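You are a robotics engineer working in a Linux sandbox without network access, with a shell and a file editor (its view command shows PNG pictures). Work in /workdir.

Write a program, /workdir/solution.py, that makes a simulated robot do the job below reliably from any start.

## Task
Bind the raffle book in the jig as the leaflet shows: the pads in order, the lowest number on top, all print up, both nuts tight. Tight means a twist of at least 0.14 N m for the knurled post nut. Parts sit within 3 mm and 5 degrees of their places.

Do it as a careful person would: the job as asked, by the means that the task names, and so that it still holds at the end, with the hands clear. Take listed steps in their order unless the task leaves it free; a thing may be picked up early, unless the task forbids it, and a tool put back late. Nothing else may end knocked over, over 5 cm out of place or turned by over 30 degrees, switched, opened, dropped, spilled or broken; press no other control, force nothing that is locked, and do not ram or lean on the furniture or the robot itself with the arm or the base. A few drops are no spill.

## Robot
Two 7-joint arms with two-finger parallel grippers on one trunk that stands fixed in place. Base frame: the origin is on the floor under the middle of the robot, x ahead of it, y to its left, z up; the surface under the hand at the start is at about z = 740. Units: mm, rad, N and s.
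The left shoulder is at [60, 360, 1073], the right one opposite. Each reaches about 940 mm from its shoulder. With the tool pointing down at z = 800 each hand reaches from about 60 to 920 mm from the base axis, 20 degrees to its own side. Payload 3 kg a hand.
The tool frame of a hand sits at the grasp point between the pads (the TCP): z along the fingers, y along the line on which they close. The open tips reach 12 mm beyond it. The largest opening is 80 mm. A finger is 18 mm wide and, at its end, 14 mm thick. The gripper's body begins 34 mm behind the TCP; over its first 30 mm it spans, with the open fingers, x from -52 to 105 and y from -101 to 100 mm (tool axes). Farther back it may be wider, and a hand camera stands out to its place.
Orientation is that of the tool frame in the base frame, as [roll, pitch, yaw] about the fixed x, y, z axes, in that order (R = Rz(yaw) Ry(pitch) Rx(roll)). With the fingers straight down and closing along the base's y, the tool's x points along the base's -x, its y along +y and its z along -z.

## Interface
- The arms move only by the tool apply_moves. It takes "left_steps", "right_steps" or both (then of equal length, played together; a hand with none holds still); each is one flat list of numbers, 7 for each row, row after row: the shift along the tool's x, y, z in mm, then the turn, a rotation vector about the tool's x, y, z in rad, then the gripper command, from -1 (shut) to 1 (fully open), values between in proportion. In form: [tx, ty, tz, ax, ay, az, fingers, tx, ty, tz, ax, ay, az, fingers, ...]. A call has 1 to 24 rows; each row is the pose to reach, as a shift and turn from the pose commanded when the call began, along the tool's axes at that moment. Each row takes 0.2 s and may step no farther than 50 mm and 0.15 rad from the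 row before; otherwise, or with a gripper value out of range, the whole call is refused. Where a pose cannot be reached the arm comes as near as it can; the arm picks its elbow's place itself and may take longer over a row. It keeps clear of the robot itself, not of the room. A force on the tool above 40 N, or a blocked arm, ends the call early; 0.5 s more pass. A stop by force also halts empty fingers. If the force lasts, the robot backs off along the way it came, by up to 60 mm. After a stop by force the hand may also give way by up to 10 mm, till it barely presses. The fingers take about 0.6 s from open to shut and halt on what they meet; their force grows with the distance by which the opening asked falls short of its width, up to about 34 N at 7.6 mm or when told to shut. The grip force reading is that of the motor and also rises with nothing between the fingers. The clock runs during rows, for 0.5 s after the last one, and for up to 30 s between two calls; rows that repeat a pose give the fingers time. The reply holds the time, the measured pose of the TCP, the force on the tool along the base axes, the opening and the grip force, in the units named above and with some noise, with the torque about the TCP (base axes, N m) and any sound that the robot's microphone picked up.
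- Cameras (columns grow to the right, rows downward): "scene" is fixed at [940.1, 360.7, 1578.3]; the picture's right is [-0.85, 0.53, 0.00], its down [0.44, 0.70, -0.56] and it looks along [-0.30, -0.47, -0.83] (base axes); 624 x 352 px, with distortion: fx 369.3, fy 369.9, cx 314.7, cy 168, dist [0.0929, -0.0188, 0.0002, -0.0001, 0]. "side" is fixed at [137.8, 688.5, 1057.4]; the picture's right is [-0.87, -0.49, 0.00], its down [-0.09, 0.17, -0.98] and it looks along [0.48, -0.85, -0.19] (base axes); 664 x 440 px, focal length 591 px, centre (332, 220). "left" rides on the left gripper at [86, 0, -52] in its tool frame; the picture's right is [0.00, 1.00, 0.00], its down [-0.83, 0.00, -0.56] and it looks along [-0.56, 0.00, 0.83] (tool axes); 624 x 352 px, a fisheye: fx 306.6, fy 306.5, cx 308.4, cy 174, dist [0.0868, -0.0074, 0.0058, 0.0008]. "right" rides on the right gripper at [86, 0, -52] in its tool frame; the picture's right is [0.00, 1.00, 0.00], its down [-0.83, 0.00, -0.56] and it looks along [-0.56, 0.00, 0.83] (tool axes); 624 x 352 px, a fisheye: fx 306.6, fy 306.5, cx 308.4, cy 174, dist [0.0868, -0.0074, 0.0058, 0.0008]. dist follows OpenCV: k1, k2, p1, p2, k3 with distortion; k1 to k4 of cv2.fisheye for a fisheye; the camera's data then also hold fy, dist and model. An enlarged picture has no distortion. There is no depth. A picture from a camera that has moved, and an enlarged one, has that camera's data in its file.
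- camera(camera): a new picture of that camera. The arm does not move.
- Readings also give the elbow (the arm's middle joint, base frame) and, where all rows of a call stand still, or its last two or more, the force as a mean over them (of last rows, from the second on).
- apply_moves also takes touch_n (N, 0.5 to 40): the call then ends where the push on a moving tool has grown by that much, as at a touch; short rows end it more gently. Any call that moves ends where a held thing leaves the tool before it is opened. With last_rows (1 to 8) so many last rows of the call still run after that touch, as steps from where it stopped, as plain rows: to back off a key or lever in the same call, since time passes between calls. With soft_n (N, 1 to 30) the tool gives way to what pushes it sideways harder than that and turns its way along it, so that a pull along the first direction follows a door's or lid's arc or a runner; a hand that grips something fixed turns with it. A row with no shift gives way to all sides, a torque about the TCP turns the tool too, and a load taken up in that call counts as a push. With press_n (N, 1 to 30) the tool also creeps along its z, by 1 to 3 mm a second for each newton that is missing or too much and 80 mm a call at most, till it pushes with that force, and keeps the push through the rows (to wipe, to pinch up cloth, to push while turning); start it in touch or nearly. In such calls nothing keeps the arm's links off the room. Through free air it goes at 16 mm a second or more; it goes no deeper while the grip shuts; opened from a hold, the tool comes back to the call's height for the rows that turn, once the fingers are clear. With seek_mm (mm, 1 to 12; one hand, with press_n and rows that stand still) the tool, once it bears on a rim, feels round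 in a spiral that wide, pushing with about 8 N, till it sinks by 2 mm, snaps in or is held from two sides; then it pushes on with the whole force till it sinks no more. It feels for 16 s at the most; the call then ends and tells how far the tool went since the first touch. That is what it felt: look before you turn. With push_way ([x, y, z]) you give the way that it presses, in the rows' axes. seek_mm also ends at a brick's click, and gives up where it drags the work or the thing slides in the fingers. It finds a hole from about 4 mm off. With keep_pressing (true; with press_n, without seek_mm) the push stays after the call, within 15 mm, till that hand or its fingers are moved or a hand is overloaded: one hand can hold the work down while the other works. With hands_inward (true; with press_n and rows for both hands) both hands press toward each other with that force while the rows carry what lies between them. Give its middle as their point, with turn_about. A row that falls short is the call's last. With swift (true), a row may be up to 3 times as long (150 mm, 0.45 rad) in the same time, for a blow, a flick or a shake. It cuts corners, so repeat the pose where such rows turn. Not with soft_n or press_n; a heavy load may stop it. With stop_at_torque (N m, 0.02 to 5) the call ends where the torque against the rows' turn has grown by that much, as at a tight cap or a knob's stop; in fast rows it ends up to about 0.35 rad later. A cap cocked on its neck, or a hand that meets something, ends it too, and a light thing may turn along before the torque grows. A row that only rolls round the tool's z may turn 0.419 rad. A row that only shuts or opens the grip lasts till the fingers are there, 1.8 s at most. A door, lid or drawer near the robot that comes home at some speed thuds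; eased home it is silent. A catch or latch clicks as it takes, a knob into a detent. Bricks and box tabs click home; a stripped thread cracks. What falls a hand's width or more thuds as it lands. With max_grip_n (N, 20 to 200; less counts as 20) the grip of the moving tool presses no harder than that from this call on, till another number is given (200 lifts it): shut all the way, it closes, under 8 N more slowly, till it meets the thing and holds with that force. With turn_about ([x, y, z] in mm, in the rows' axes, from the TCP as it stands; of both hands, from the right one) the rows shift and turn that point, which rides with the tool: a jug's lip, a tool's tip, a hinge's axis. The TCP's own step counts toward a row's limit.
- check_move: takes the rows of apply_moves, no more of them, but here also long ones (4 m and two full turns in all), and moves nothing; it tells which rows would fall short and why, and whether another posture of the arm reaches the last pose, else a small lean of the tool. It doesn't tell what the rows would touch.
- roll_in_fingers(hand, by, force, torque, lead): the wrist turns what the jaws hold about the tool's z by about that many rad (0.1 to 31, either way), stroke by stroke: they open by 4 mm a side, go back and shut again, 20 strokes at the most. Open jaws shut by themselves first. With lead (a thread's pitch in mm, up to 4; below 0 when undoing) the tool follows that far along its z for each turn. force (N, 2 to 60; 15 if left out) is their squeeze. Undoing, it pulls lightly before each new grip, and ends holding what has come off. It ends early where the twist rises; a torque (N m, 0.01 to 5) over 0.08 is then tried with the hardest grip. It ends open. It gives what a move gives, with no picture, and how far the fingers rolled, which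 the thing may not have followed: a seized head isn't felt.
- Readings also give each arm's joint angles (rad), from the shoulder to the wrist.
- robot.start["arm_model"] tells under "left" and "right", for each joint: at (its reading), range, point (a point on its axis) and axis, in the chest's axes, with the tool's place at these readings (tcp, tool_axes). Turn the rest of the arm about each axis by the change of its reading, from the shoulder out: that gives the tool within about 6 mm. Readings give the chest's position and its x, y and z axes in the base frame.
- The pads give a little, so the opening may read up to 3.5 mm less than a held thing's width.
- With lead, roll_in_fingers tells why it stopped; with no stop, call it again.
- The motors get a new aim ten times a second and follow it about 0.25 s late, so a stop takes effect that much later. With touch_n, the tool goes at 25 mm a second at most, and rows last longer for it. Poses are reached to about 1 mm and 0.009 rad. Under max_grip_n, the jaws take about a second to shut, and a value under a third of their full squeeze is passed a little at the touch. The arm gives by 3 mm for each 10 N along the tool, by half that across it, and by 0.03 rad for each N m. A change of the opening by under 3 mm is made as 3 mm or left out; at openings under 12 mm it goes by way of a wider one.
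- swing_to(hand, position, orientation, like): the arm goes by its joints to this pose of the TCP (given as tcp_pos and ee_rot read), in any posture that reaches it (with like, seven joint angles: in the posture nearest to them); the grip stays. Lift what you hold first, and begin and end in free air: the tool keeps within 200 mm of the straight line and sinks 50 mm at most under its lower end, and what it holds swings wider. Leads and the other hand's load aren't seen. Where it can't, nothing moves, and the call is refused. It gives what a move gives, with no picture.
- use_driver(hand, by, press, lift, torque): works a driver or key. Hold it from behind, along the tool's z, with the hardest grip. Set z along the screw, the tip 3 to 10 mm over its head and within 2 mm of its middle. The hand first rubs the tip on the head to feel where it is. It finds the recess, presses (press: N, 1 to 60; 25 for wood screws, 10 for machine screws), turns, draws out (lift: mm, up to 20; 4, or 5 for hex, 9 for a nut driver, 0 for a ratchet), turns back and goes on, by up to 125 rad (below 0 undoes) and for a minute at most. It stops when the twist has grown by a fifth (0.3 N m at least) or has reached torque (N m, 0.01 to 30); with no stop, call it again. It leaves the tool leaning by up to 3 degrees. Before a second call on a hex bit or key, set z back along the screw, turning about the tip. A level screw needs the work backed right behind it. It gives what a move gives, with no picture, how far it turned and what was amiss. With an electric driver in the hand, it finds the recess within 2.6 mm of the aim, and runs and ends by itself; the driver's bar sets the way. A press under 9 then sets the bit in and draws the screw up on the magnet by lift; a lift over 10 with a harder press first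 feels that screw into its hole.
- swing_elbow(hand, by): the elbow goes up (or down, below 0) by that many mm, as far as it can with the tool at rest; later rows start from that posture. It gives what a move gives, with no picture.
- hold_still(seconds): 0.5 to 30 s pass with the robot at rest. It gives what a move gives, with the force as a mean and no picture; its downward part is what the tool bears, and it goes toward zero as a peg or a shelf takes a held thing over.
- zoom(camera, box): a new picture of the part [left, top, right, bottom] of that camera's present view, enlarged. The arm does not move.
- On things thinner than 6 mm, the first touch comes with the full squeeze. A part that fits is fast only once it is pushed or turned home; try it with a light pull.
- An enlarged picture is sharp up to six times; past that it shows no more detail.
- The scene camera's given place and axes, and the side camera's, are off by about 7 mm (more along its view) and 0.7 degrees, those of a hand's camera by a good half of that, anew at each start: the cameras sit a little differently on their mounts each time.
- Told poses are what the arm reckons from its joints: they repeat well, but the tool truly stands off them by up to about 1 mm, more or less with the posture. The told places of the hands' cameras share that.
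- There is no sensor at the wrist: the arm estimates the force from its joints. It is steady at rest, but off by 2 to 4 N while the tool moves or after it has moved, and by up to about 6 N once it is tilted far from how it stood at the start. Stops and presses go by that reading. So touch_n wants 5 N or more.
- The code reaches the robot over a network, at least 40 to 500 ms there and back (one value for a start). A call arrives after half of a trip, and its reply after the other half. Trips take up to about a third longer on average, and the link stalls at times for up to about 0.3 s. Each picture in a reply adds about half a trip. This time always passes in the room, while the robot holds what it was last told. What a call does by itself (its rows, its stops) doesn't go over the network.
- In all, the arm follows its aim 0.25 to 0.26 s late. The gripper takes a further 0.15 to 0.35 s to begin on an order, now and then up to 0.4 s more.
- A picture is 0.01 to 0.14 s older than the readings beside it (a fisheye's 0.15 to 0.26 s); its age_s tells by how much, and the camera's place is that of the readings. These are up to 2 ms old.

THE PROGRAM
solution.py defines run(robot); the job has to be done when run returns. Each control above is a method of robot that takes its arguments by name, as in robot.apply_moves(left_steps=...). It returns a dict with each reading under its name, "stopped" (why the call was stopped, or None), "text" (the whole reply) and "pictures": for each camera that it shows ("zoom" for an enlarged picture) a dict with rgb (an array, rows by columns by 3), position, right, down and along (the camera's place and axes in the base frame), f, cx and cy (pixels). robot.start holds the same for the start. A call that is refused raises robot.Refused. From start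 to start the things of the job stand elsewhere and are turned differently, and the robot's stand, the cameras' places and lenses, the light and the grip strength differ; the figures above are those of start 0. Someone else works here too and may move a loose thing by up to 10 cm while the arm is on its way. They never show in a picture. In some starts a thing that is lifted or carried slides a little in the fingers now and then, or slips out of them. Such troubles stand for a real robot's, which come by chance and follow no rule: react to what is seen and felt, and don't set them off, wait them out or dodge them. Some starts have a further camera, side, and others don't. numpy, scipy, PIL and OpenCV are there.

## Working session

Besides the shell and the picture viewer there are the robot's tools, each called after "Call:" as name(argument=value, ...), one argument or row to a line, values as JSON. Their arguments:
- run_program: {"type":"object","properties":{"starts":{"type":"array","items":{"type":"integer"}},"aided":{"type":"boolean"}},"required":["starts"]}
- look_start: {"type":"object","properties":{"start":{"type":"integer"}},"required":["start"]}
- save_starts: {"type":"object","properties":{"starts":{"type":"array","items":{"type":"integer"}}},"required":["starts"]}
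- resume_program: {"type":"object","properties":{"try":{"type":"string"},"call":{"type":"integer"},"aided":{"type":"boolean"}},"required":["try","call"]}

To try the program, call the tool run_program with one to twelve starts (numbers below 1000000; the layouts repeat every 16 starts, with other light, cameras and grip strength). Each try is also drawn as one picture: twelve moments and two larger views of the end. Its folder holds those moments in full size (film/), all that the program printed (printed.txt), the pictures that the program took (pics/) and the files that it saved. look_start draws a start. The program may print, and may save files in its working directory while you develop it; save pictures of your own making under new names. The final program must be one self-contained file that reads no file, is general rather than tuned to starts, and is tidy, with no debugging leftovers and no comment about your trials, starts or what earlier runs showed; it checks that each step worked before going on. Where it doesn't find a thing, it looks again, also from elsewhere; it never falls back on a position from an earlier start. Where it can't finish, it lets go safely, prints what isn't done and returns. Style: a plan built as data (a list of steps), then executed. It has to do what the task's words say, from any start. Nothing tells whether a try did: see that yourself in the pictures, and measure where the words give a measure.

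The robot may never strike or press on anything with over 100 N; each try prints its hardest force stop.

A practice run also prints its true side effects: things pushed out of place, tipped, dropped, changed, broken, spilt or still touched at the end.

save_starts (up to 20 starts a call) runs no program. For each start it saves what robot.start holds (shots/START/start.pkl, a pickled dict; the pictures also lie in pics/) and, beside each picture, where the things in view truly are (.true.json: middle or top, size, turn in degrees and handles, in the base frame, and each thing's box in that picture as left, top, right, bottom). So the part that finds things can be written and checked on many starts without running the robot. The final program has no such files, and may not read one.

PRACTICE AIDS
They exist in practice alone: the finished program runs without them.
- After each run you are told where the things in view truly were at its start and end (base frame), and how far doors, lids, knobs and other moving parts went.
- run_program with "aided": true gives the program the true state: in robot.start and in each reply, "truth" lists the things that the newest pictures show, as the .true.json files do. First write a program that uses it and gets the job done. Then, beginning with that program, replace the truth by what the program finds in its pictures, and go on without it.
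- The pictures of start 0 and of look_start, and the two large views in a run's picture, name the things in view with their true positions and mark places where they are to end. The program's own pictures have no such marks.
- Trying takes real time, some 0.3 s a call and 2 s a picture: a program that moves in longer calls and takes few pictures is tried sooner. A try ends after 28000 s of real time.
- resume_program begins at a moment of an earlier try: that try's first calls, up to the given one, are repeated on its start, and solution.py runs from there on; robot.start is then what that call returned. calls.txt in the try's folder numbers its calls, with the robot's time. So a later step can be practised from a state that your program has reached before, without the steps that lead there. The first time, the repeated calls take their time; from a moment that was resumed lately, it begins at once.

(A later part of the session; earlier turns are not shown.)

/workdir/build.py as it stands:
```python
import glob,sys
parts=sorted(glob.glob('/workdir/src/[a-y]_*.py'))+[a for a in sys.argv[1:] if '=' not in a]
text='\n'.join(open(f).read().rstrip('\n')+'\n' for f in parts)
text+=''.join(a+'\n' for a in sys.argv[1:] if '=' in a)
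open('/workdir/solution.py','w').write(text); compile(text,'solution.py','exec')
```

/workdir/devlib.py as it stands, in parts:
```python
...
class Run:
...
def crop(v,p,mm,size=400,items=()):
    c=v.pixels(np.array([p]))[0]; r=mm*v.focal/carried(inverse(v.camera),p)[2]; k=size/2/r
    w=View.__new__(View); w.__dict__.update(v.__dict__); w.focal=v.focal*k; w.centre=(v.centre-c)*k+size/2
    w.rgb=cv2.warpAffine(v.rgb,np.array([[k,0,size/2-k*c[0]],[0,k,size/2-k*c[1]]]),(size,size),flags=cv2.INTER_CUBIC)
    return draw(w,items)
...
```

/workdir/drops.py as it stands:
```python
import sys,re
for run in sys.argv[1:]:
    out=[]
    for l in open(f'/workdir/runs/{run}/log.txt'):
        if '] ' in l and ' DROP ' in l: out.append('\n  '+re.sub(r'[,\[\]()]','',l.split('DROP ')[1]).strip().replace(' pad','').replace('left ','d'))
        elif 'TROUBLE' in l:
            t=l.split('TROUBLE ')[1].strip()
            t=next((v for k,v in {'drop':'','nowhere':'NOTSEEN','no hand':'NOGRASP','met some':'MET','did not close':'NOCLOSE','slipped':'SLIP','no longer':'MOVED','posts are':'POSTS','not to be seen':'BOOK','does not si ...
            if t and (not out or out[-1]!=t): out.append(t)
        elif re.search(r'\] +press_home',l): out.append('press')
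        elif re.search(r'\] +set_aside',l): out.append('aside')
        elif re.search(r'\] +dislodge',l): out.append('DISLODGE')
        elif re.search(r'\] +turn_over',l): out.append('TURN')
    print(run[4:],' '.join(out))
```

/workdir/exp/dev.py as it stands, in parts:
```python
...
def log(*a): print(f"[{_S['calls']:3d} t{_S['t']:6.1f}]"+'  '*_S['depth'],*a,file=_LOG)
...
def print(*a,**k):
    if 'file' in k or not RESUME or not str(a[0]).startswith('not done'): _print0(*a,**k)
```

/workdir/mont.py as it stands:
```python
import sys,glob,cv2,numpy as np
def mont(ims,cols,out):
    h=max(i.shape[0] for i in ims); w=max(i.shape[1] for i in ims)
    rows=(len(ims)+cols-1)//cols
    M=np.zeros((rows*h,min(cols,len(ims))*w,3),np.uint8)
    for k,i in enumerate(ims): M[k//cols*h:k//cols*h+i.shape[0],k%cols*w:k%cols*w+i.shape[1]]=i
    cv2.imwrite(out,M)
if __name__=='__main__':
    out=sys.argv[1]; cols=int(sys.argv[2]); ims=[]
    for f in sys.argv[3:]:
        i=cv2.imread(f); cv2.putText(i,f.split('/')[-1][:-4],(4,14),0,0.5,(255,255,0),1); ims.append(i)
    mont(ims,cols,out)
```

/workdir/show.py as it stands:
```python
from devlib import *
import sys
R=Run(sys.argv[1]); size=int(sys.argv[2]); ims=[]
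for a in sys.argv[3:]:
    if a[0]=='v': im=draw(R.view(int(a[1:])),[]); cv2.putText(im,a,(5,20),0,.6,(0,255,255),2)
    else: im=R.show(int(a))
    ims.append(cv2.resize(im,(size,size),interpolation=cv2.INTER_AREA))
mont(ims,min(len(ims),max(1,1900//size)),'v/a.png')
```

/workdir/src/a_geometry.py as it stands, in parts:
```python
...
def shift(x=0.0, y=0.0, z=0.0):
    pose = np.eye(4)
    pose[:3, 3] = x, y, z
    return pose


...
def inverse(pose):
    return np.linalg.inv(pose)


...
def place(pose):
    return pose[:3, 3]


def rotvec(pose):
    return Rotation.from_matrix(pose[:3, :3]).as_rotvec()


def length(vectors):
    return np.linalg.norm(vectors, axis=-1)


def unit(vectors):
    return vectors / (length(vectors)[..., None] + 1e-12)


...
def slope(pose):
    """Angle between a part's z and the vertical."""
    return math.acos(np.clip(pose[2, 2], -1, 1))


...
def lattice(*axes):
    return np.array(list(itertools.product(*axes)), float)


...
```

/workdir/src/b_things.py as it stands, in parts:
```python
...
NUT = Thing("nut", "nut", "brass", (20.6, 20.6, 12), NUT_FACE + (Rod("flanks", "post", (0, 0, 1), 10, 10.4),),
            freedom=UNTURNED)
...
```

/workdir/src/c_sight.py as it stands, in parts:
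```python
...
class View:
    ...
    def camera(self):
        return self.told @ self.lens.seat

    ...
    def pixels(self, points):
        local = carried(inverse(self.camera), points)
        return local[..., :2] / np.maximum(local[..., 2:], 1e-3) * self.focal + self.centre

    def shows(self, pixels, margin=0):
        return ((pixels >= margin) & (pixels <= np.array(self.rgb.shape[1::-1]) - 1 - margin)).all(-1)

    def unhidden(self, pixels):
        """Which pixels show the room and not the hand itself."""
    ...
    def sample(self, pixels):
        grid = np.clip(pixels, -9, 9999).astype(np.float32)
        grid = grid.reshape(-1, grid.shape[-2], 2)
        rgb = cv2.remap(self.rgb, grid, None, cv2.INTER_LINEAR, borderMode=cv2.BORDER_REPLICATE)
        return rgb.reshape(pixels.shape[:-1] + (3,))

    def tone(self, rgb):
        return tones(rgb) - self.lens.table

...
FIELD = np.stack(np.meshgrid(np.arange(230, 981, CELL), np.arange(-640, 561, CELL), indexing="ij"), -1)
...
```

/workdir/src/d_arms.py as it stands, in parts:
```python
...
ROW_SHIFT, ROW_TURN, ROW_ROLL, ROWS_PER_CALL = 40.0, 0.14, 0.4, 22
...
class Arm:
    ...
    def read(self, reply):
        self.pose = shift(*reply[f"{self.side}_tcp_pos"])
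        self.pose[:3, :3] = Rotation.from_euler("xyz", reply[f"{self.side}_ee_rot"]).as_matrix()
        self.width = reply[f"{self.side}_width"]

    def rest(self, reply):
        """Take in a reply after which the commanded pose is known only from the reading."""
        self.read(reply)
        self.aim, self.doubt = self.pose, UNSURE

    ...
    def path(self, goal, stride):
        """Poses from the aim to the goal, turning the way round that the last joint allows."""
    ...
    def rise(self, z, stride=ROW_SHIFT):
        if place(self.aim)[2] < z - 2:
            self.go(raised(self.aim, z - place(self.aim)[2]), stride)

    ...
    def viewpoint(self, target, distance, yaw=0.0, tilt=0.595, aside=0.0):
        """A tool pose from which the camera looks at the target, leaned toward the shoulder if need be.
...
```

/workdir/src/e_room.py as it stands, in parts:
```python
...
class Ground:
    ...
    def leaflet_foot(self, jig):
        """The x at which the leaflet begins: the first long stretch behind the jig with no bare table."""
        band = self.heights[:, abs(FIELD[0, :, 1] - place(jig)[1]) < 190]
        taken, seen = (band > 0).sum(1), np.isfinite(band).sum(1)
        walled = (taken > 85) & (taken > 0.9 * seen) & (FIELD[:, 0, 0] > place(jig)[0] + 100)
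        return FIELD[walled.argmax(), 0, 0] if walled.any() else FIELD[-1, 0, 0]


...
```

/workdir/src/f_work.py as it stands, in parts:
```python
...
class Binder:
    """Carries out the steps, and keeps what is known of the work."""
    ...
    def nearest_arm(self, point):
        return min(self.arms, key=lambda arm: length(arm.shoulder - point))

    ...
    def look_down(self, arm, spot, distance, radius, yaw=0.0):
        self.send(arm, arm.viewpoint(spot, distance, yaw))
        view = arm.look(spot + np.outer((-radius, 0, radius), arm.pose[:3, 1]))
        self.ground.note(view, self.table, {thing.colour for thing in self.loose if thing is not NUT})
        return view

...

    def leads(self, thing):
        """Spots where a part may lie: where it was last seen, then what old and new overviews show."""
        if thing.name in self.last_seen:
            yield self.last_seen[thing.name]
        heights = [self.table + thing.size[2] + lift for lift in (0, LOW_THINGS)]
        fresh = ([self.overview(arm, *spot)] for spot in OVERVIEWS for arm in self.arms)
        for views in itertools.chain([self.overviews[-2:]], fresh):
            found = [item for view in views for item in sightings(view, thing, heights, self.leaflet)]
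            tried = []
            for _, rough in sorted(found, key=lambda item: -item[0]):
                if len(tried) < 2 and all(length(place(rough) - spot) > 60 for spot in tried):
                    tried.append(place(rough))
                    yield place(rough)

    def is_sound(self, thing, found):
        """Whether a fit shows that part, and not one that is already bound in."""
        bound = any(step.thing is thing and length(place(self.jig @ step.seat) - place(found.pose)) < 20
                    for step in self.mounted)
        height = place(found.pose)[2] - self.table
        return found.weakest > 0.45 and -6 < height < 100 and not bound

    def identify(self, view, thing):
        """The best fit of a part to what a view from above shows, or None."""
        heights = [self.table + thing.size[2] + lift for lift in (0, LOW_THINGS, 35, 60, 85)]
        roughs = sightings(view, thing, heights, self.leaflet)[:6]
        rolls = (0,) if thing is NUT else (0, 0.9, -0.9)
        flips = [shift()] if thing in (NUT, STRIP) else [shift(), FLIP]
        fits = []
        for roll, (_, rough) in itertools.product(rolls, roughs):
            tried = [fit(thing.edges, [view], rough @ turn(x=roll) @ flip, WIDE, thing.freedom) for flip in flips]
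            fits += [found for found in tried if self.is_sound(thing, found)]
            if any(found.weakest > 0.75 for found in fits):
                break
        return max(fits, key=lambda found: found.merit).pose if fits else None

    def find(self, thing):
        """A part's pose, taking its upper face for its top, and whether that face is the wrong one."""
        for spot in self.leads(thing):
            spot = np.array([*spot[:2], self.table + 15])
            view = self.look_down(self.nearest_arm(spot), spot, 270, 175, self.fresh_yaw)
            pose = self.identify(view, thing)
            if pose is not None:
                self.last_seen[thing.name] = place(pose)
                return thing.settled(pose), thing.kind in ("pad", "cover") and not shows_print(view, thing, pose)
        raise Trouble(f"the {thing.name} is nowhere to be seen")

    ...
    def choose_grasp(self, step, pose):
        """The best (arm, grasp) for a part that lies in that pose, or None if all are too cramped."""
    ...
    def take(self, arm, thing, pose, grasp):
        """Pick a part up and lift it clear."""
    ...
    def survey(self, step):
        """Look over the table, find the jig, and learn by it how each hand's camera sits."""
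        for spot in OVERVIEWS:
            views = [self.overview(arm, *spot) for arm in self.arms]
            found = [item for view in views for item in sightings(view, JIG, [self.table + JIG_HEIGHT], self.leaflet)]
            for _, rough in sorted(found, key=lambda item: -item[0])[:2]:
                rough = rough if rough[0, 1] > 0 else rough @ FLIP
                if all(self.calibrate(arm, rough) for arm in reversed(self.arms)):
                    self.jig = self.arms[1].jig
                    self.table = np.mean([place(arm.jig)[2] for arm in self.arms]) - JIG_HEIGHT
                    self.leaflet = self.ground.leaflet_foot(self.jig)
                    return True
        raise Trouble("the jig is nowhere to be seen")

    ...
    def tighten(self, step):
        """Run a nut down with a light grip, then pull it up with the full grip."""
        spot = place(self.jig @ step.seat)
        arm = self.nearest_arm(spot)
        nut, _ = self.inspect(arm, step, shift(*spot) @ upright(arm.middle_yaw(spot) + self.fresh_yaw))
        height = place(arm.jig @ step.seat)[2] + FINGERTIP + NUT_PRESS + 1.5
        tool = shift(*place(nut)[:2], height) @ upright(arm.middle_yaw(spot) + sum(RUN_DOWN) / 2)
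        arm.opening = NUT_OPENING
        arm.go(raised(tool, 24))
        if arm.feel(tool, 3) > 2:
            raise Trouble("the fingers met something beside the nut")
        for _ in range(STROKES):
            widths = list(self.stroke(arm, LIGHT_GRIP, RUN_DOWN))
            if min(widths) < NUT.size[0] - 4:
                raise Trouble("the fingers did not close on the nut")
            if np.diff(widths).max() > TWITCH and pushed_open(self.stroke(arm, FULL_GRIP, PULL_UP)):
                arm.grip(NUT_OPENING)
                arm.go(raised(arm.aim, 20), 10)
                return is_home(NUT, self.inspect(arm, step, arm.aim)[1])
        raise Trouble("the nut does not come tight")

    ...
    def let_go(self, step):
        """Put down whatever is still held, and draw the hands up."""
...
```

Call:
resume_program(
  try="020_start12",
  call=420,
  aided=true,
)

```text
start 12: the program ran to its end; ended at 966 s after 91 calls; force stops 0; side effects: none; picture: runs/025_start12/film.png
truly, at the start (base frame, mm): back board with posts middle [676.0, 62.0, 785.0], turned -98.0 degrees; orange ticket pad middle [634.0, -243.0, 756.0], turned -83.0 degrees; blue ticket pad middle [599.0, 290.0, 756.0], turned -112.0 degrees; green ticket pad middle [548.0, -252.0, 756.0], turned -83.0 degrees; pink ticket pad middle [518.0, 320.0, 756.0], turned -109.0 degrees; yellow ticket pad middle [721.0, -234.0, 756.0], turned -86.0 degrees; white ticket pad middle [681.0, 259.0, 756.0], turned -109.0 degrees; lettered cover board middle [807.0, -225.0, 754.0], turned -84.0 degrees; clamp strip middle [741.0, 17.0, 754.0], turned -89.0 degrees; knurled post nut middle [789.0, -101.0, 746.0], turned -70.0 degrees; knurled post nut middle [499.0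, 137.0, 746.0], turned -79.0 degrees; pad rest middle [677.0, -238.0, 746.0], turned -84.0 degrees; strip rest middle [741.0, 17.0, 746.0], turned -89.0 degrees; pad rest middle [558.0, 305.0, 746.0], turned -110.0 degrees; leaflet middle [974.0, 30.0, 873.0], turned -90.0 degrees
truly, at the end (base frame, mm): back board with posts middle [605.0, 30.0, 789.0], turned -90.0 degrees; orange ticket pad middle [605.0, 31.0, 760.0], turned 90.0 degrees; blue ticket pad middle [606.0, 30.0, 768.0], turned -90.0 degrees; green ticket pad middle [605.0, 31.0, 776.0], turned -90.0 degrees; pink ticket pad middle [606.0, 30.0, 784.0], turned -90.0 degrees; yellow ticket pad middle [605.0, 30.0, 792.0], turned -90.0 degrees; white ticket pad middle [605.0, 30.0, 800.0], turned -90.0 degrees; lettered cover board middle [606.0, 30.0, 806.0], turned -90.0 degrees; clamp strip middle [741.0, 17.0, 754.0], turned -89.0 degrees; knurled post nut middle [789.0, -101.0, 746.0], turned -70.0 degrees; knurled post nut middle [499.0, 137.0, 746.0], turned -79.0 degrees; pad rest middle [559.0, 309.0, 746.0], turned -109.0 degrees; pad rest middle [677.0, -238.0, 746.0], turned -84.0 degrees
thread the cover on the posts: the fingers met something beside the cover
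thread the cover on the posts: the fingers met something beside the cover
```

Call:
resume_program(
  try="020_start15",
  call=488,
  aided=true,
)

```text
start 15: the program ran to its end; ended at 1108 s after 100 calls; force stops 0; side effects: none; picture: runs/026_start15/film.png
truly, at the start (base frame, mm): back board with posts middle [465.0, -98.0, 777.0], turned -4.0 degrees; orange ticket pad middle [623.0, -408.0, 756.0], turned -108.0 degrees; blue ticket pad middle [662.0, 132.0, 756.0], turned -77.0 degrees; green ticket pad middle [541.0, -379.0, 756.0], turned -109.0 degrees; pink ticket pad middle [578.0, 110.0, 756.0], turned -74.0 degrees; yellow ticket pad middle [705.0, -438.0, 756.0], turned -112.0 degrees; white ticket pad middle [746.0, 154.0, 756.0], turned -74.0 degrees; lettered cover board middle [786.0, -467.0, 754.0], turned -110.0 degrees; clamp strip middle [786.0, -173.0, 754.0], turned -108.0 degrees; knurled post nut middle [835.0, -272.0, 746.0], turned 105.0 degrees; knurled post nut middle [698.0, -149.0, 746.0], turned -73.0 degrees; pad rest middle [619.0, 121.0, 746.0], turned -75.0 degrees; pad rest middle [663.0, -423.0, 746.0], turned -110.0 degrees; strip rest middle [786.0, -173.0, 746.0], turned -108.0 degrees
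truly, at the end (base frame, mm): back board with posts middle [605.0, -170.0, 789.0], turned -90.0 degrees; orange ticket pad middle [606.0, -170.0, 760.0], turned -90.0 degrees; blue ticket pad middle [605.0, -170.0, 768.0], turned -90.0 degrees; green ticket pad middle [605.0, -170.0, 776.0], turned -89.0 degrees; pink ticket pad middle [605.0, -169.0, 784.0], turned -91.0 degrees; yellow ticket pad middle [605.0, -171.0, 792.0], turned -90.0 degrees; white ticket pad middle [606.0, -170.0, 800.0], turned -90.0 degrees; lettered cover board middle [605.0, -170.0, 806.0], turned -90.0 degrees; clamp strip middle [623.0, -171.0, 810.0], turned -90.0 degrees; knurled post nut middle [835.0, -272.0, 746.0], turned 105.0 degrees; knurled post nut middle [701.0, -150.0, 746.0], turned -72.0 degrees; pad rest middle [663.0, -423.0, 746.0], turned -110.0 degrees
thread the clamp strip on the posts: the left hand cannot get there
```

Call:
resume_program(
  try="020_start16",
  call=334,
  aided=true,
)

```text
start 16: the program ran to its end; ended at 797 s after 81 calls; force stops 0; side effects: none; picture: runs/027_start16/film.png
truly, at the start (base frame, mm): back board with posts middle [462.0, -140.0, 777.0], turned 177.0 degrees; orange ticket pad middle [520.0, -386.0, 756.0], turned -78.0 degrees; blue ticket pad middle [719.0, 139.0, 756.0], turned -113.0 degrees; green ticket pad middle [434.0, -402.0, 756.0], turned -78.0 degrees; pink ticket pad middle [638.0, 170.0, 756.0], turned -109.0 degrees; yellow ticket pad middle [605.0, -370.0, 756.0], turned -81.0 degrees; white ticket pad middle [801.0, 108.0, 756.0], turned -110.0 degrees; lettered cover board middle [690.0, -353.0, 754.0], turned -79.0 degrees; clamp strip middle [786.0, -100.0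, 754.0], turned -88.0 degrees; knurled post nut middle [692.0, -114.0, 746.0], turned 129.0 degrees; knurled post nut middle [717.0, -21.0, 746.0], turned 77.0 degrees; pad rest middle [678.0, 155.0, 746.0], turned -111.0 degrees; pad rest middle [562.0, -378.0, 746.0], turned -79.0 degrees; strip rest middle [786.0, -100.0, 746.0], turned -88.0 degrees
truly, at the end (base frame, mm): back board with posts middle [605.0, -120.0, 789.0], turned -90.0 degrees; orange ticket pad middle [606.0, -120.0, 760.0], turned -90.0 degrees; blue ticket pad middle [606.0, -120.0, 768.0], turned 90.0 degrees; green ticket pad middle [606.0, -120.0, 776.0], turned -90.0 degrees; pink ticket pad middle [606.0, -120.0, 784.0], turned -90.0 degrees; yellow ticket pad middle [606.0, -121.0, 792.0], turned -90.0 degrees; white ticket pad middle [606.0, -120.0, 800.0], turned -90.0 degrees; lettered cover board middle [690.0, -353.0, 754.0], turned -79.0 degrees; clamp strip middle [786.0, -100.0, 754.0], turned -88.0 degrees; knurled post nut middle [692.0, -114.0, 746.0], turned 129.0 degrees; knurled post nut middle [720.0, -22.0, 746.0], turned 83.0 degrees; pad rest middle [562.0, -378.0, 746.0], turned -79.0 degrees
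```

```bash
cd /workdir; for r in 023_start27 024_start7 025_start12 026_start15 027_start16; do head -1 runs/$r/log.txt; done; python drops.py 023_start27 025_start12 026_start15 027_start16; for r in 023_start27 026_start15 027_start16; do echo == $r; python lg.py $r 1 | grep -E "=> find|choose_touch|choose_grasp|TROUBLE|dislodge|turn_over|confirm" | uniq | cut -c1-150; done; python build.py exp/dev.py 'RESUME=("020_start7",6)' STOP_AFTER=6
```

```text
[  0 t   0.0] resuming (0.6, '020_start27', 3)
[  0 t   0.0] resuming (0.3, '021_start108', 10)
[  0 t   0.0] resuming (0.8, '020_start12', 8)
[  0 t   0.0] resuming (1.0, '020_start15', 9)
[  0 t   0.0] resuming (0.7, '020_start16', 7)
start27 DISLODGE DISLODGE DISLODGE DISLODGE TURN aside
start12 MET DISLODGE TURN aside
start15 the left hand cannot get there DISLODGE DISLODGE DISLODGE DISLODGE DISLODGE aside
start16 DISLODGE TURN aside
== 023_start27
4 => find [663.56 23.07 777.47] yaw 93.56 n [56. 2.93] PRINTDOWN
4 => choose_grasp None
4 dislodge blue pad
4 => choose_touch left [638.03 20.4 810.35] lean [0. -0. 0.] move [59.92 3.13 0. ]
12 => find [669.11 27.67 740.1 ] yaw -88.23 n [57.07 1.42] PRINTDOWN
12 => choose_grasp None
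12 dislodge blue pad
12 => choose_touch left [645.26 75.05 776.91] lean [-0. 0. 0.] move [59.98 1.49 0. ]
20 => find [645.57 35.34 797.06] yaw -161.27 n [16.98 -53.75] PRINTDOWN
20 => choose_grasp None
20 dislodge blue pad
20 => choose_touch left [635.04 58.13 829.93] lean [-0. 0. 0.] move [18.08 -57.21 0. ]
28 => find [651.25 33.74 787.7 ] yaw -149.15 n [-26.66 44.5 ]
28 => choose_grasp None
28 dislodge blue pad
28 => choose_touch left [667.46 6.52 818.6 ] lean [-0. 0. 0.] move [-30.84 51.47 0. ]
37 => find [604.12 109.69 746.34] yaw 17.25 n [-3.8 12.15] PRINTDOWN
37 => choose_grasp left [-8. -0.43 14.02] lean [2.58 -0. 0. ] yaw -0 cost 2.0 open 68
45 turn_over
65 => find [500.42 -31.06 739.96] yaw -90.02 n [0. 0.]
65 => choose_grasp right [8. -0. 12.8] lean [0. 0. 0.] yaw 180 cost 0.0 open 68
90 => confirm True
== 026_start15
3 TROUBLE the left hand cannot get there
5 => find [922.19 23.9 780.36] yaw 157.47 n [21.45 51.72]
5 => choose_grasp None
5 dislodge clamp strip
5 => choose_touch left [866.41 25.07 793.71] lean [-0. -28.65 -0. ] move [22.98 55.42 -0. ]
15 => find [923.41 23.95 782.08] yaw 157.92 n [21.49 51.69]
15 => choose_grasp None
15 dislodge clamp strip
15 => choose_touch left [867.16 24.93 793.54] lean [-0. -28.65 -0. ] move [23.03 55.4 -0. ]
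25 => find [915.99 25.03 772.71] yaw 156.39 n [20.92 51.84]
25 => choose_grasp None
25 dislodge clamp strip
25 => choose_touch left [883.41 19.98 788.52] lean [-14.32 -28.65 -0. ] move [22.45 55.64 -0. ]
33 => find [921.13 40.79 829.54] yaw 158.85 n [19.34 52.78]
33 => choose_grasp None
33 dislodge clamp strip
33 => choose_touch left [888.26 34.58 844.61] lean [-14.32 -28.65 -0. ] move [20.64 56.34 -0. ]
45 => find [680.77 -171.94 738.86] yaw 90.55 n [0. 0.]
45 => choose_grasp None
45 dislodge clamp strip
45 => choose_touch right [680.13 -171.98 755.49] lean [0. 14.32 0. ] move [0. -70. 0.]
54 => find [681.81 -241.33 738.49] yaw 90.58 n [0. 0.]
54 => choose_grasp right [-58. 0. 12.8] lean [0. -0. 0.] yaw 0 cost 4.2 open 31
73 => find [459.6 -170.63 738.51] yaw 89.21 n [0. 0.]
73 => choose_grasp right [-8. 0. 12.8] lean [0. -0. 0.] yaw 0 cost 0.0 open 31
98 => confirm True
== 027_start16
11 => find [686.28 -93.53 752.23] yaw 90.41 n [-13.76 3.95] PRINTDOWN
11 => choose_grasp None
11 dislodge white pad
11 => choose_touch right [684.36 -92.98 771.97] lean [0. 0. 0.] move [30. -80. 0.]
22 => find [714.23 -171.49 747.3 ] yaw 90.83 n [1.56 -4.7 ] PRINTDOWN
22 => choose_grasp right [-38.69 0. 13.32] lean [0. -4.58 0. ] yaw 0 cost 3.6 open 68
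30 turn_over
54 => find [450.21 -121.05 740.14] yaw -61.34 n [0. 0.]
54 => choose_grasp right [8. -0. 12.8] lean [0. 0. 0.] yaw 180 cost 0.0 open 68
79 => confirm True
```

Call:
resume_program(
  try="020_start7",
  call=338,
  aided=true,
)

```text
start 7: the program ran to its end; ended at 708 s after 54 calls; force stops 0; side effects: none; picture: runs/028_start7/film.png
truly, at the start (base frame, mm): back board with posts middle [472.0, -93.0, 777.0], turned -94.0 degrees; orange ticket pad middle [547.0, -331.0, 756.0], turned -89.0 degrees; blue ticket pad middle [693.0, 140.0, 756.0], turned -84.0 degrees; green ticket pad middle [460.0, -330.0, 756.0], turned -90.0 degrees; pink ticket pad middle [607.0, 128.0, 756.0], turned -80.0 degrees; yellow ticket pad middle [634.0, -333.0, 756.0], turned -93.0 degrees; white ticket pad middle [779.0, 152.0, 756.0], turned -81.0 degrees; lettered cover board middle [721.0, -334.0, 754.0], turned -91.0 degrees; clamp strip middle [763.0, -129.0, 754.0], turned -80.0 degrees; knurled post nut middle [707.0, -207.0, 746.0], turned 25.0 degrees; knurled post nut middle [482.0, -211.0, 746.0], turned 176.0 degrees; pad rest middle [590.0, -332.0, 746.0], turned -91.0 degrees; pad rest middle [649.0, 134.0, 746.0], turned -82.0 degrees; strip rest middle [763.0, -129.0, 746.0], turned -80.0 degrees
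truly, at the end (base frame, mm): back board with posts middle [605.0, -120.0, 789.0], turned -90.0 degrees; orange ticket pad middle [606.0, -121.0, 760.0], turned -90.0 degrees; blue ticket pad middle [606.0, -121.0, 768.0], turned -90.0 degrees; green ticket pad middle [606.0, -121.0, 776.0], turned -90.0 degrees; pink ticket pad middle [606.0, -120.0, 784.0], turned -90.0 degrees; yellow ticket pad middle [605.0, -121.0, 792.0], turned -90.0 degrees; white ticket pad middle [779.0, 152.0, 756.0], turned -81.0 degrees; lettered cover board middle [721.0, -334.0, 754.0], turned -91.0 degrees; clamp strip middle [763.0, -129.0, 754.0], turned -80.0 degrees; knurled post nut middle [707.0, -207.0, 746.0], turned 25.0 degrees; knurled post nut middle [482.0, -211.0, 746.0], turned 176.0 degrees; pad rest middle [590.0, -332.0, 746.0], turned -91.0 degrees
```

```bash
cd /workdir && for r in runs/0{17,19,20,21}_*; do echo -n "${r:5}:$(grep -m1 'STEP 1 ' $r/log.txt | sed 's/.*leaflet \([0-9]*\).*/\1/')/$(grep -m1 '=> calibrate True' $r/log.txt | sed 's/.*True \[ *\([0-9]*\).*/\1/') "; done; echo; grep -B3 -m1 "=> find" runs/026_start15/log.txt | cut -c1-160; python show.py 026_start15 620 v1 v2 v3; python lg.py 026_start15 2 0 45 | grep "~" | cut -c1-130
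```

```text
017_start0:884/604 017_start1:870/605 017_start2:980/604 019_start10:882/605 019_start11:980/655 019_start13:872/604 019_start3:868/605 019_start4:980/655 019_start5:876/605 019_start6:980/654 019_start8:880/605 020_start12:878/605 020_start14:876/605 020_start15:980/605 020_start16:870/604 020_start21:876/605 020_start22:980/655 020_start26:878/605 020_start27:980/654 020_start7:870/604 020_start9:876/604 021_start100:980/654 021_start101:884/604 021_start102:980/654 021_start103:880/604 021_start104:874/605 021_start105:876/605 021_start106:882/605 021_start107:980/655 021_start108:878/605 021_start109:882/605 021_start110:880/604 021_start111:882/604 
[  3 t 907.3]   find clamp strip
[  4 t 913.9]      . appl l 19  [860.3, 68.3, 902.0] F [-2.0, -0.6, -1.4] w 80.0 
[  5 t 913.9]     fit#1 v2 steel [922.19  23.9  780.36] yaw 157.47 n [21.45 51.72] {'outline': 0.85, 'holes': 0.88}
[  5 t 913.9]   => find [922.19  23.9  780.36] yaw 157.47 n [21.45 51.72] cpu 1.3
9 . appl l 7 ~ [866.2, 24.9, 794.0] F [-1.7, -2.1, 0.9] w 0.0
19 . appl l 7 ~ [867.4, 25.2, 793.4] F [-1.9, -0.8, -1.7] w 0.0
29 . appl l 7 ~ [880.1, 22.3, 788.7] F [-1.7, -1.1, 0.5] w 0.0
36 . appl l 7 ~ [888.5, 35.0, 844.5] F [-1.5, -2.5, -0.5] w 0.0
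```

View /workdir/v/a.png

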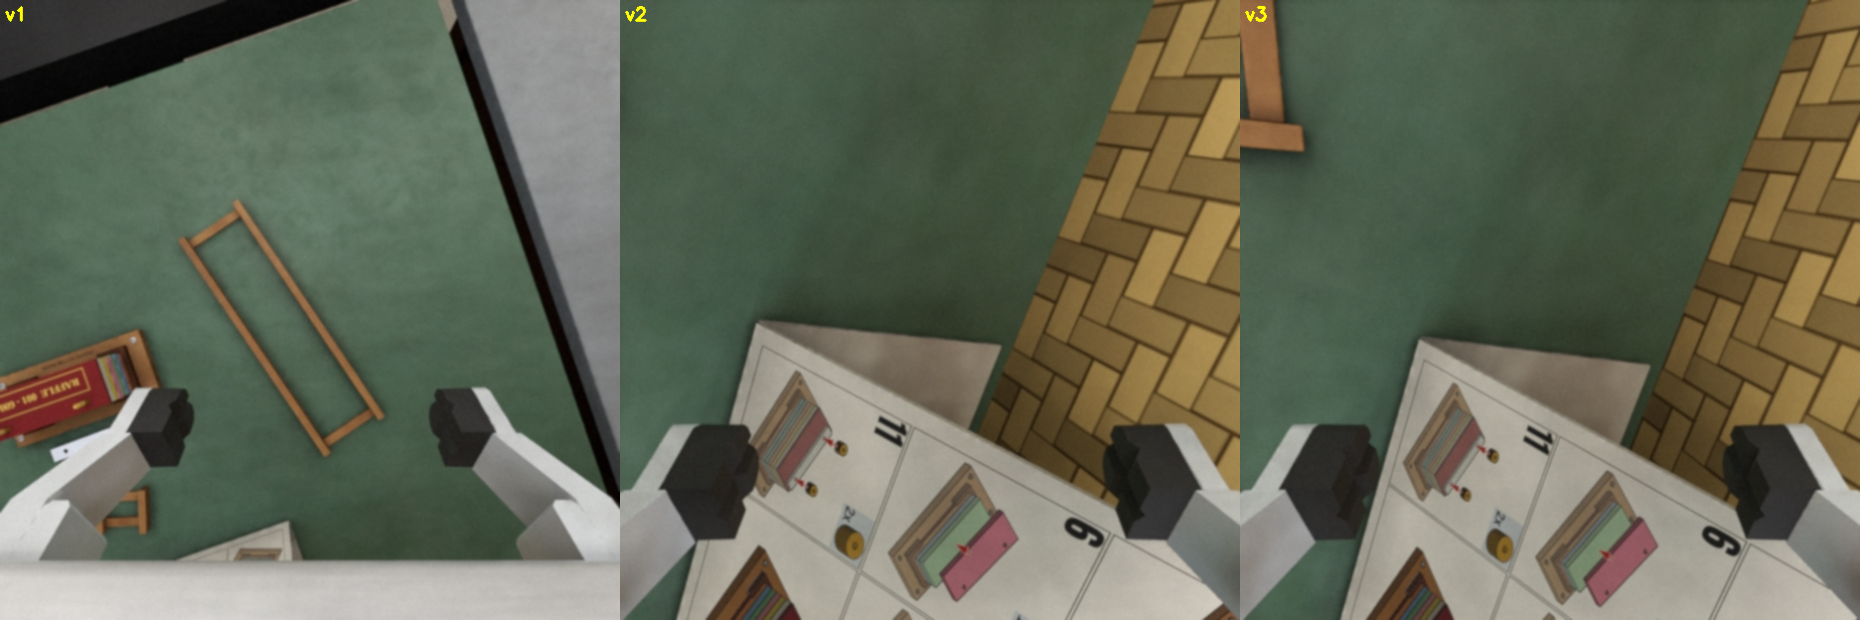

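```bash
cd /workdir && cat > ed.py <<'EOF'
def edit(p,*pairs):
    s=open(p).read()
    for a,b in pairs:
        assert s.count(a)==1,(p,a,s.count(a)); s=s.replace(a,b)
    open(p,'w').write(s)
EOF
python - <<'EOF'
from ed import edit
edit('src/f_work.py',
('''    def is_sound(self, thing, found):
        """Whether a fit shows that part, and not one that is already bound in."""
        bound = any(step.thing is thing and length(place(self.jig @ step.seat) - place(found.pose)) < 20
                    for step in self.mounted)
        height = place(found.pose)[2] - self.table
        return found.weakest > 0.45 and -6 < height < 100 and not bound
''','''    def is_sound(self, view, thing, found):
        """Whether a fit shows that part, and neither a picture on the leaflet nor a part that is already bound in."""
        spot = place(found.pose)
        bound = any(step.thing is thing and length(place(self.jig @ step.seat) - spot) < 20 for step in self.mounted)
        facing = unit(place(view.camera) - spot) @ found.pose[:3, 2] > 0.25
        clear = found.weakest > (0.45 if slope(found.pose) < 0.6 else 0.75)
        return clear and facing and not bound and -6 < spot[2] - self.table < 100 and spot[0] < self.leaflet
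'''),
('if self.is_sound(thing, found)]','if self.is_sound(view, thing, found)]'),
('''            view = self.look_down(self.nearest_arm(spot), spot, 270, 175, self.fresh_yaw)
''','''            arm = self.nearest_arm(spot)
            if arm.viewpoint(spot, 270, self.fresh_yaw) is None:
                continue
            view = self.look_down(arm, spot, 270, 175, self.fresh_yaw)
'''),
('''                    self.leaflet = self.ground.leaflet_foot(self.jig)
''','''                    self.find_leaflet()
'''),
('''    def leads(self, thing):''','''    def find_leaflet(self):
        """Look behind the jig, with the hand turned out of the way, for where the table ends for the work."""
        spot = np.array([self.jig[0, 3] + 100, self.jig[1, 3], self.table + 10])
        for yaw in (1.6, -1.2):
            self.look_down(self.nearest_arm(spot), spot, 420, 400, yaw)
            self.leaflet = self.ground.leaflet_foot(self.jig)
            if self.leaflet < FIELD[-1, 0, 0]:
                return

    def leads(self, thing):'''))
EOF
cat > exp/nutdrops.py <<'EOF'
import random
_bring=Binder.bring
def bring(self,step,insert):
    if step.thing is not NUT: return _bring(self,step,insert)
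    rnd=random.Random(3); out=[]
    for k in range(22):
        try:
            pose,_=self.find(NUT); arm,grasp=self.choose_grasp(step,pose); self.take(arm,NUT,pose,grasp)
            goal=shift(rnd.uniform(440,500),self.jig[1,3]+rnd.uniform(-60,60),self.post_top+14)@self.load.hold
            arm.rise(place(goal)[2]); poses=arm.path(goal,ROW_SHIFT)[-18:]+[goal]*3; cut=rnd.randrange(max(0,len(poses)-6),len(poses)-2)
            rows=[float(v) for i,p in enumerate(poses) for s in [inverse(arm.aim)@p] for v in (*place(s),*rotvec(s),-0.3 if i>=cut else -1)]
            arm.rest(self.robot.apply_moves(**{arm.side+'_steps':rows})); arm.opening=40
            self.robot.hold_still(seconds=1.5); self.last_seen['nut']=place(goal); self.load=None; arm.rise(self.clear_height+60)
            T=(self.robot.camera(camera='scene').get('truth') or [])+(self.robot.camera(camera=arm.side).get('truth') or [])
            seen={str(t['centre']):t for t in T if 'nut' in t['name']}
            log('DROP nut',place(goal)[:2].round(),[(t['centre'],t['tilt']) for t in seen.values()])
        except Trouble as e:
            log('failed',e); self.setbacks+=1; self.let_go(step)
            if 'nowhere' in str(e): break
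    raise SystemExit
Binder.bring=bring
EOF
grep "STEP 10" runs/021_start109/log.txt | cut -c1-60; python build.py exp/dev.py exp/nutdrops.py 'RESUME=("021_start109",10)'
```

```text
[307 t 471.0] ==== STEP 10 put a nut on the left post leafle
```

Call:
resume_program(
  try="021_start109",
  call=307,
  aided=true,
)

```text
start 109: the program ran to its end; ended at 947 s after 358 calls; force stops 0; side effects: none; picture: runs/029_start109/film.png
truly, at the start (base frame, mm): back board with posts middle [457.0, 145.0, 788.0], turned 121.0 degrees; orange ticket pad middle [628.0, -343.0, 756.0], turned -83.0 degrees; blue ticket pad middle [670.0, 129.0, 756.0], turned -112.0 degrees; green ticket pad middle [541.0, -351.0, 756.0], turned -83.0 degrees; pink ticket pad middle [589.0, 159.0, 756.0], turned -108.0 degrees; yellow ticket pad middle [714.0, -334.0, 756.0], turned -86.0 degrees; white ticket pad middle [752.0, 100.0, 756.0], turned -109.0 degrees; lettered cover board middle [801.0, -326.0, 754.0], turned -84.0 degrees; clamp strip middle [730.0, -144.0, 754.0], turned -108.0 degrees; knurled post nut middle [825.0, -150.0, 746.0], turned -31.0 degrees; knurled post nut middle [743.0, -30.0, 746.0], turned -114.0 degrees; strip rest middle [730.0, -144.0, 746.0], turned -108.0 degrees; pad rest middle [670.0, -339.0, 746.0], turned -84.0 degrees; pad rest middle [629.0, 144.0, 746.0], turned -110.0 degrees
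truly, at the end (base frame, mm): back board with posts middle [605.0, -121.0, 789.0], turned -90.0 degrees; orange ticket pad middle [606.0, -121.0, 760.0], turned -90.0 degrees; blue ticket pad middle [606.0, -121.0, 768.0], turned -90.0 degrees; green ticket pad middle [606.0, -121.0, 776.0], turned -90.0 degrees; pink ticket pad middle [605.0, -120.0, 784.0], turned -90.0 degrees; yellow ticket pad middle [605.0, -121.0, 792.0], turned -90.0 degrees; white ticket pad middle [606.0, -121.0, 800.0], turned -90.0 degrees; lettered cover board middle [606.0, -121.0, 806.0], turned -90.0 degrees; clamp strip middle [623.0, -121.0, 810.0], turned -90.0 degrees; knurled post nut middle [487.0, -164.0, 746.0], turned -36.0 degrees; knurled post nut middle [535.0, -60.0, 750.0], turned 103.0 degrees; strip rest middle [730.0, -144.0, 746.0], turned -108.0 degrees; pad rest middle [670.0, -339.0, 746.0], turned -84.0 degrees; pad rest middle [629.0, 144.0, 746.0], turned -110.0 degrees
ine 1655, in run
    try: _run(spy)
         ~~~~^^^^^
  File "solution.py", line 1547, in run
    while steps and binder.carry_out(steps[0]):
                    ~~~~~~~~~~~~~~~~^^^^^^^^^^
  File "solution.py", line 1627, in carry_out
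    r=_carry_out(self,step)
  File "solution.py", line 1524, in carry_out
    if getattr(self, step.action)(step):
       ~~~~~~~~~~~~~~~~~~~~~~~~~~^^^^^^
  File "solution.py", line 1478, in put_on
    return self.bring(step, self.set_on_post)
           ~~~~~~~~~~^^^^^^^^^^^^^^^^^^^^^^^^
  File "solution.py", line 1680, in bring
    raise SystemExit
SystemExit
```

```bash
cd /workdir && r=$(ls runs | tail -1); echo $r; grep -E "DROP|failed" runs/$r/log.txt | cut -c1-150
```

```text
029_start109
[ 21 t 503.5] DROP nut [ 454. -115.] [([453.0, -116.0, 746.0], 0), ([743.0, -30.0, 746.0], 0)]
[ 39 t 527.7] DROP nut [ 495. -123.] [([453.0, -116.0, 746.0], 0), ([579.0, -92.0, 814.0], 0)]
[ 54 t 547.8] DROP nut [476. -72.] [([453.0, -116.0, 746.0], 0), ([477.0, -73.0, 746.0], 0)]
[ 70 t 567.9] DROP nut [ 456. -152.] [([453.0, -116.0, 746.0], 0), ([455.0, -155.0, 746.0], 0)]
[ 86 t 589.0] DROP nut [ 473. -114.] [([450.0, -116.0, 746.0], 0), ([535.0, -60.0, 750.0], 90)]
[102 t 611.8] DROP nut [ 478. -162.] [([477.0, -161.0, 746.0], 0), ([535.0, -60.0, 750.0], 90)]
[118 t 633.5] DROP nut [449. -70.] [([448.0, -66.0, 746.0], 0), ([535.0, -60.0, 750.0], 90)]
[134 t 654.0] DROP nut [ 485. -100.] [([469.0, -86.0, 746.0], 0), ([535.0, -60.0, 750.0], 90)]
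[150 t 675.0] DROP nut [450. -65.] [([441.0, -54.0, 746.0], 0), ([535.0, -60.0, 750.0], 90)]
[166 t 696.5] DROP nut [ 458. -176.] [([457.0, -174.0, 746.0], 0), ([535.0, -60.0, 750.0], 90)]
[182 t 719.7] DROP nut [468. -94.] [([468.0, -94.0, 746.0], 0), ([535.0, -60.0, 750.0], 90)]
[198 t 741.6] DROP nut [483. -69.] [([483.0, -69.0, 746.0], 0), ([535.0, -60.0, 750.0], 90)]
[214 t 762.6] DROP nut [ 484. -111.] [([485.0, -111.0, 746.0], 0), ([535.0, -60.0, 750.0], 90)]
[230 t 782.2] DROP nut [ 493. -168.] [([489.0, -138.0, 746.0], 0), ([535.0, -60.0, 750.0], 90)]
[246 t 802.2] DROP nut [ 470. -149.] [([472.0, -150.0, 746.0], 0), ([535.0, -60.0, 750.0], 90)]
[262 t 822.4] DROP nut [487. -77.] [([481.0, -86.0, 746.0], 0), ([535.0, -60.0, 750.0], 90)]
[278 t 842.4] DROP nut [ 471. -134.] [([469.0, -141.0, 746.0], 0), ([535.0, -60.0, 750.0], 90)]
[294 t 862.1] DROP nut [ 472. -131.] [([472.0, -129.0, 746.0], 0), ([535.0, -60.0, 750.0], 90)]
[310 t 882.5] DROP nut [494. -98.] [([492.0, -98.0, 746.0], 0), ([535.0, -60.0, 750.0], 90)]
[326 t 902.5] DROP nut [492. -61.] [([441.0, -34.0, 746.0], 0), ([535.0, -60.0, 750.0], 90)]
[342 t 924.2] DROP nut [ 482. -140.] [([455.0, -71.0, 746.0], 0), ([535.0, -60.0, 750.0], 90)]
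[358 t 946.7] DROP nut [ 483. -155.] [([487.0, -164.0, 746.0], 0), ([535.0, -60.0, 750.0], 90)]
```

```bash
cd /workdir && cat > t17.py <<'EOF'
from devlib import *
R=Run('029_start109'); p=np.array([535,-60,750.]); ims=[]; ns=[]
for n,d in R.raw.items():
    if d['call']<86: continue
    v=R.view(n)
    if v.unhidden(v.pixels(p[None]))[0] and v.shows(v.pixels(p[None]),30)[0] and place(v.camera)[2]>950: ns.append(n)
print(ns)
for n in ns[:6]:
    v=R.view(n); ims.append(crop(v,p,30,300)); t=v.tone(v.sample(v.pixels(p+lattice((-4,0,4),(-4,0,4),(9,))))); print(n,np.median(t,0),t.std(0))
mont(ims,6,'v/a.png')
EOF
python t17.py
```

```text
[13, 15, 17, 19, 21, 23, 25, 27, 29, 31, 33, 35, 37, 39, 41, 43, 45]
13 [ 0.31  0.41 -0.63] [0.07 0.02 0.07]
15 [ 0.37  0.38 -0.63] [0.07 0.02 0.07]
17 [ 0.21  0.42 -0.65] [0.07 0.01 0.08]
19 [ 0.29  0.41 -0.62] [0.07 0.01 0.09]
21 [ 0.3   0.41 -0.65] [0.11 0.04 0.11]
23 [ 0.18  0.42 -0.69] [0.07 0.01 0.06]
```

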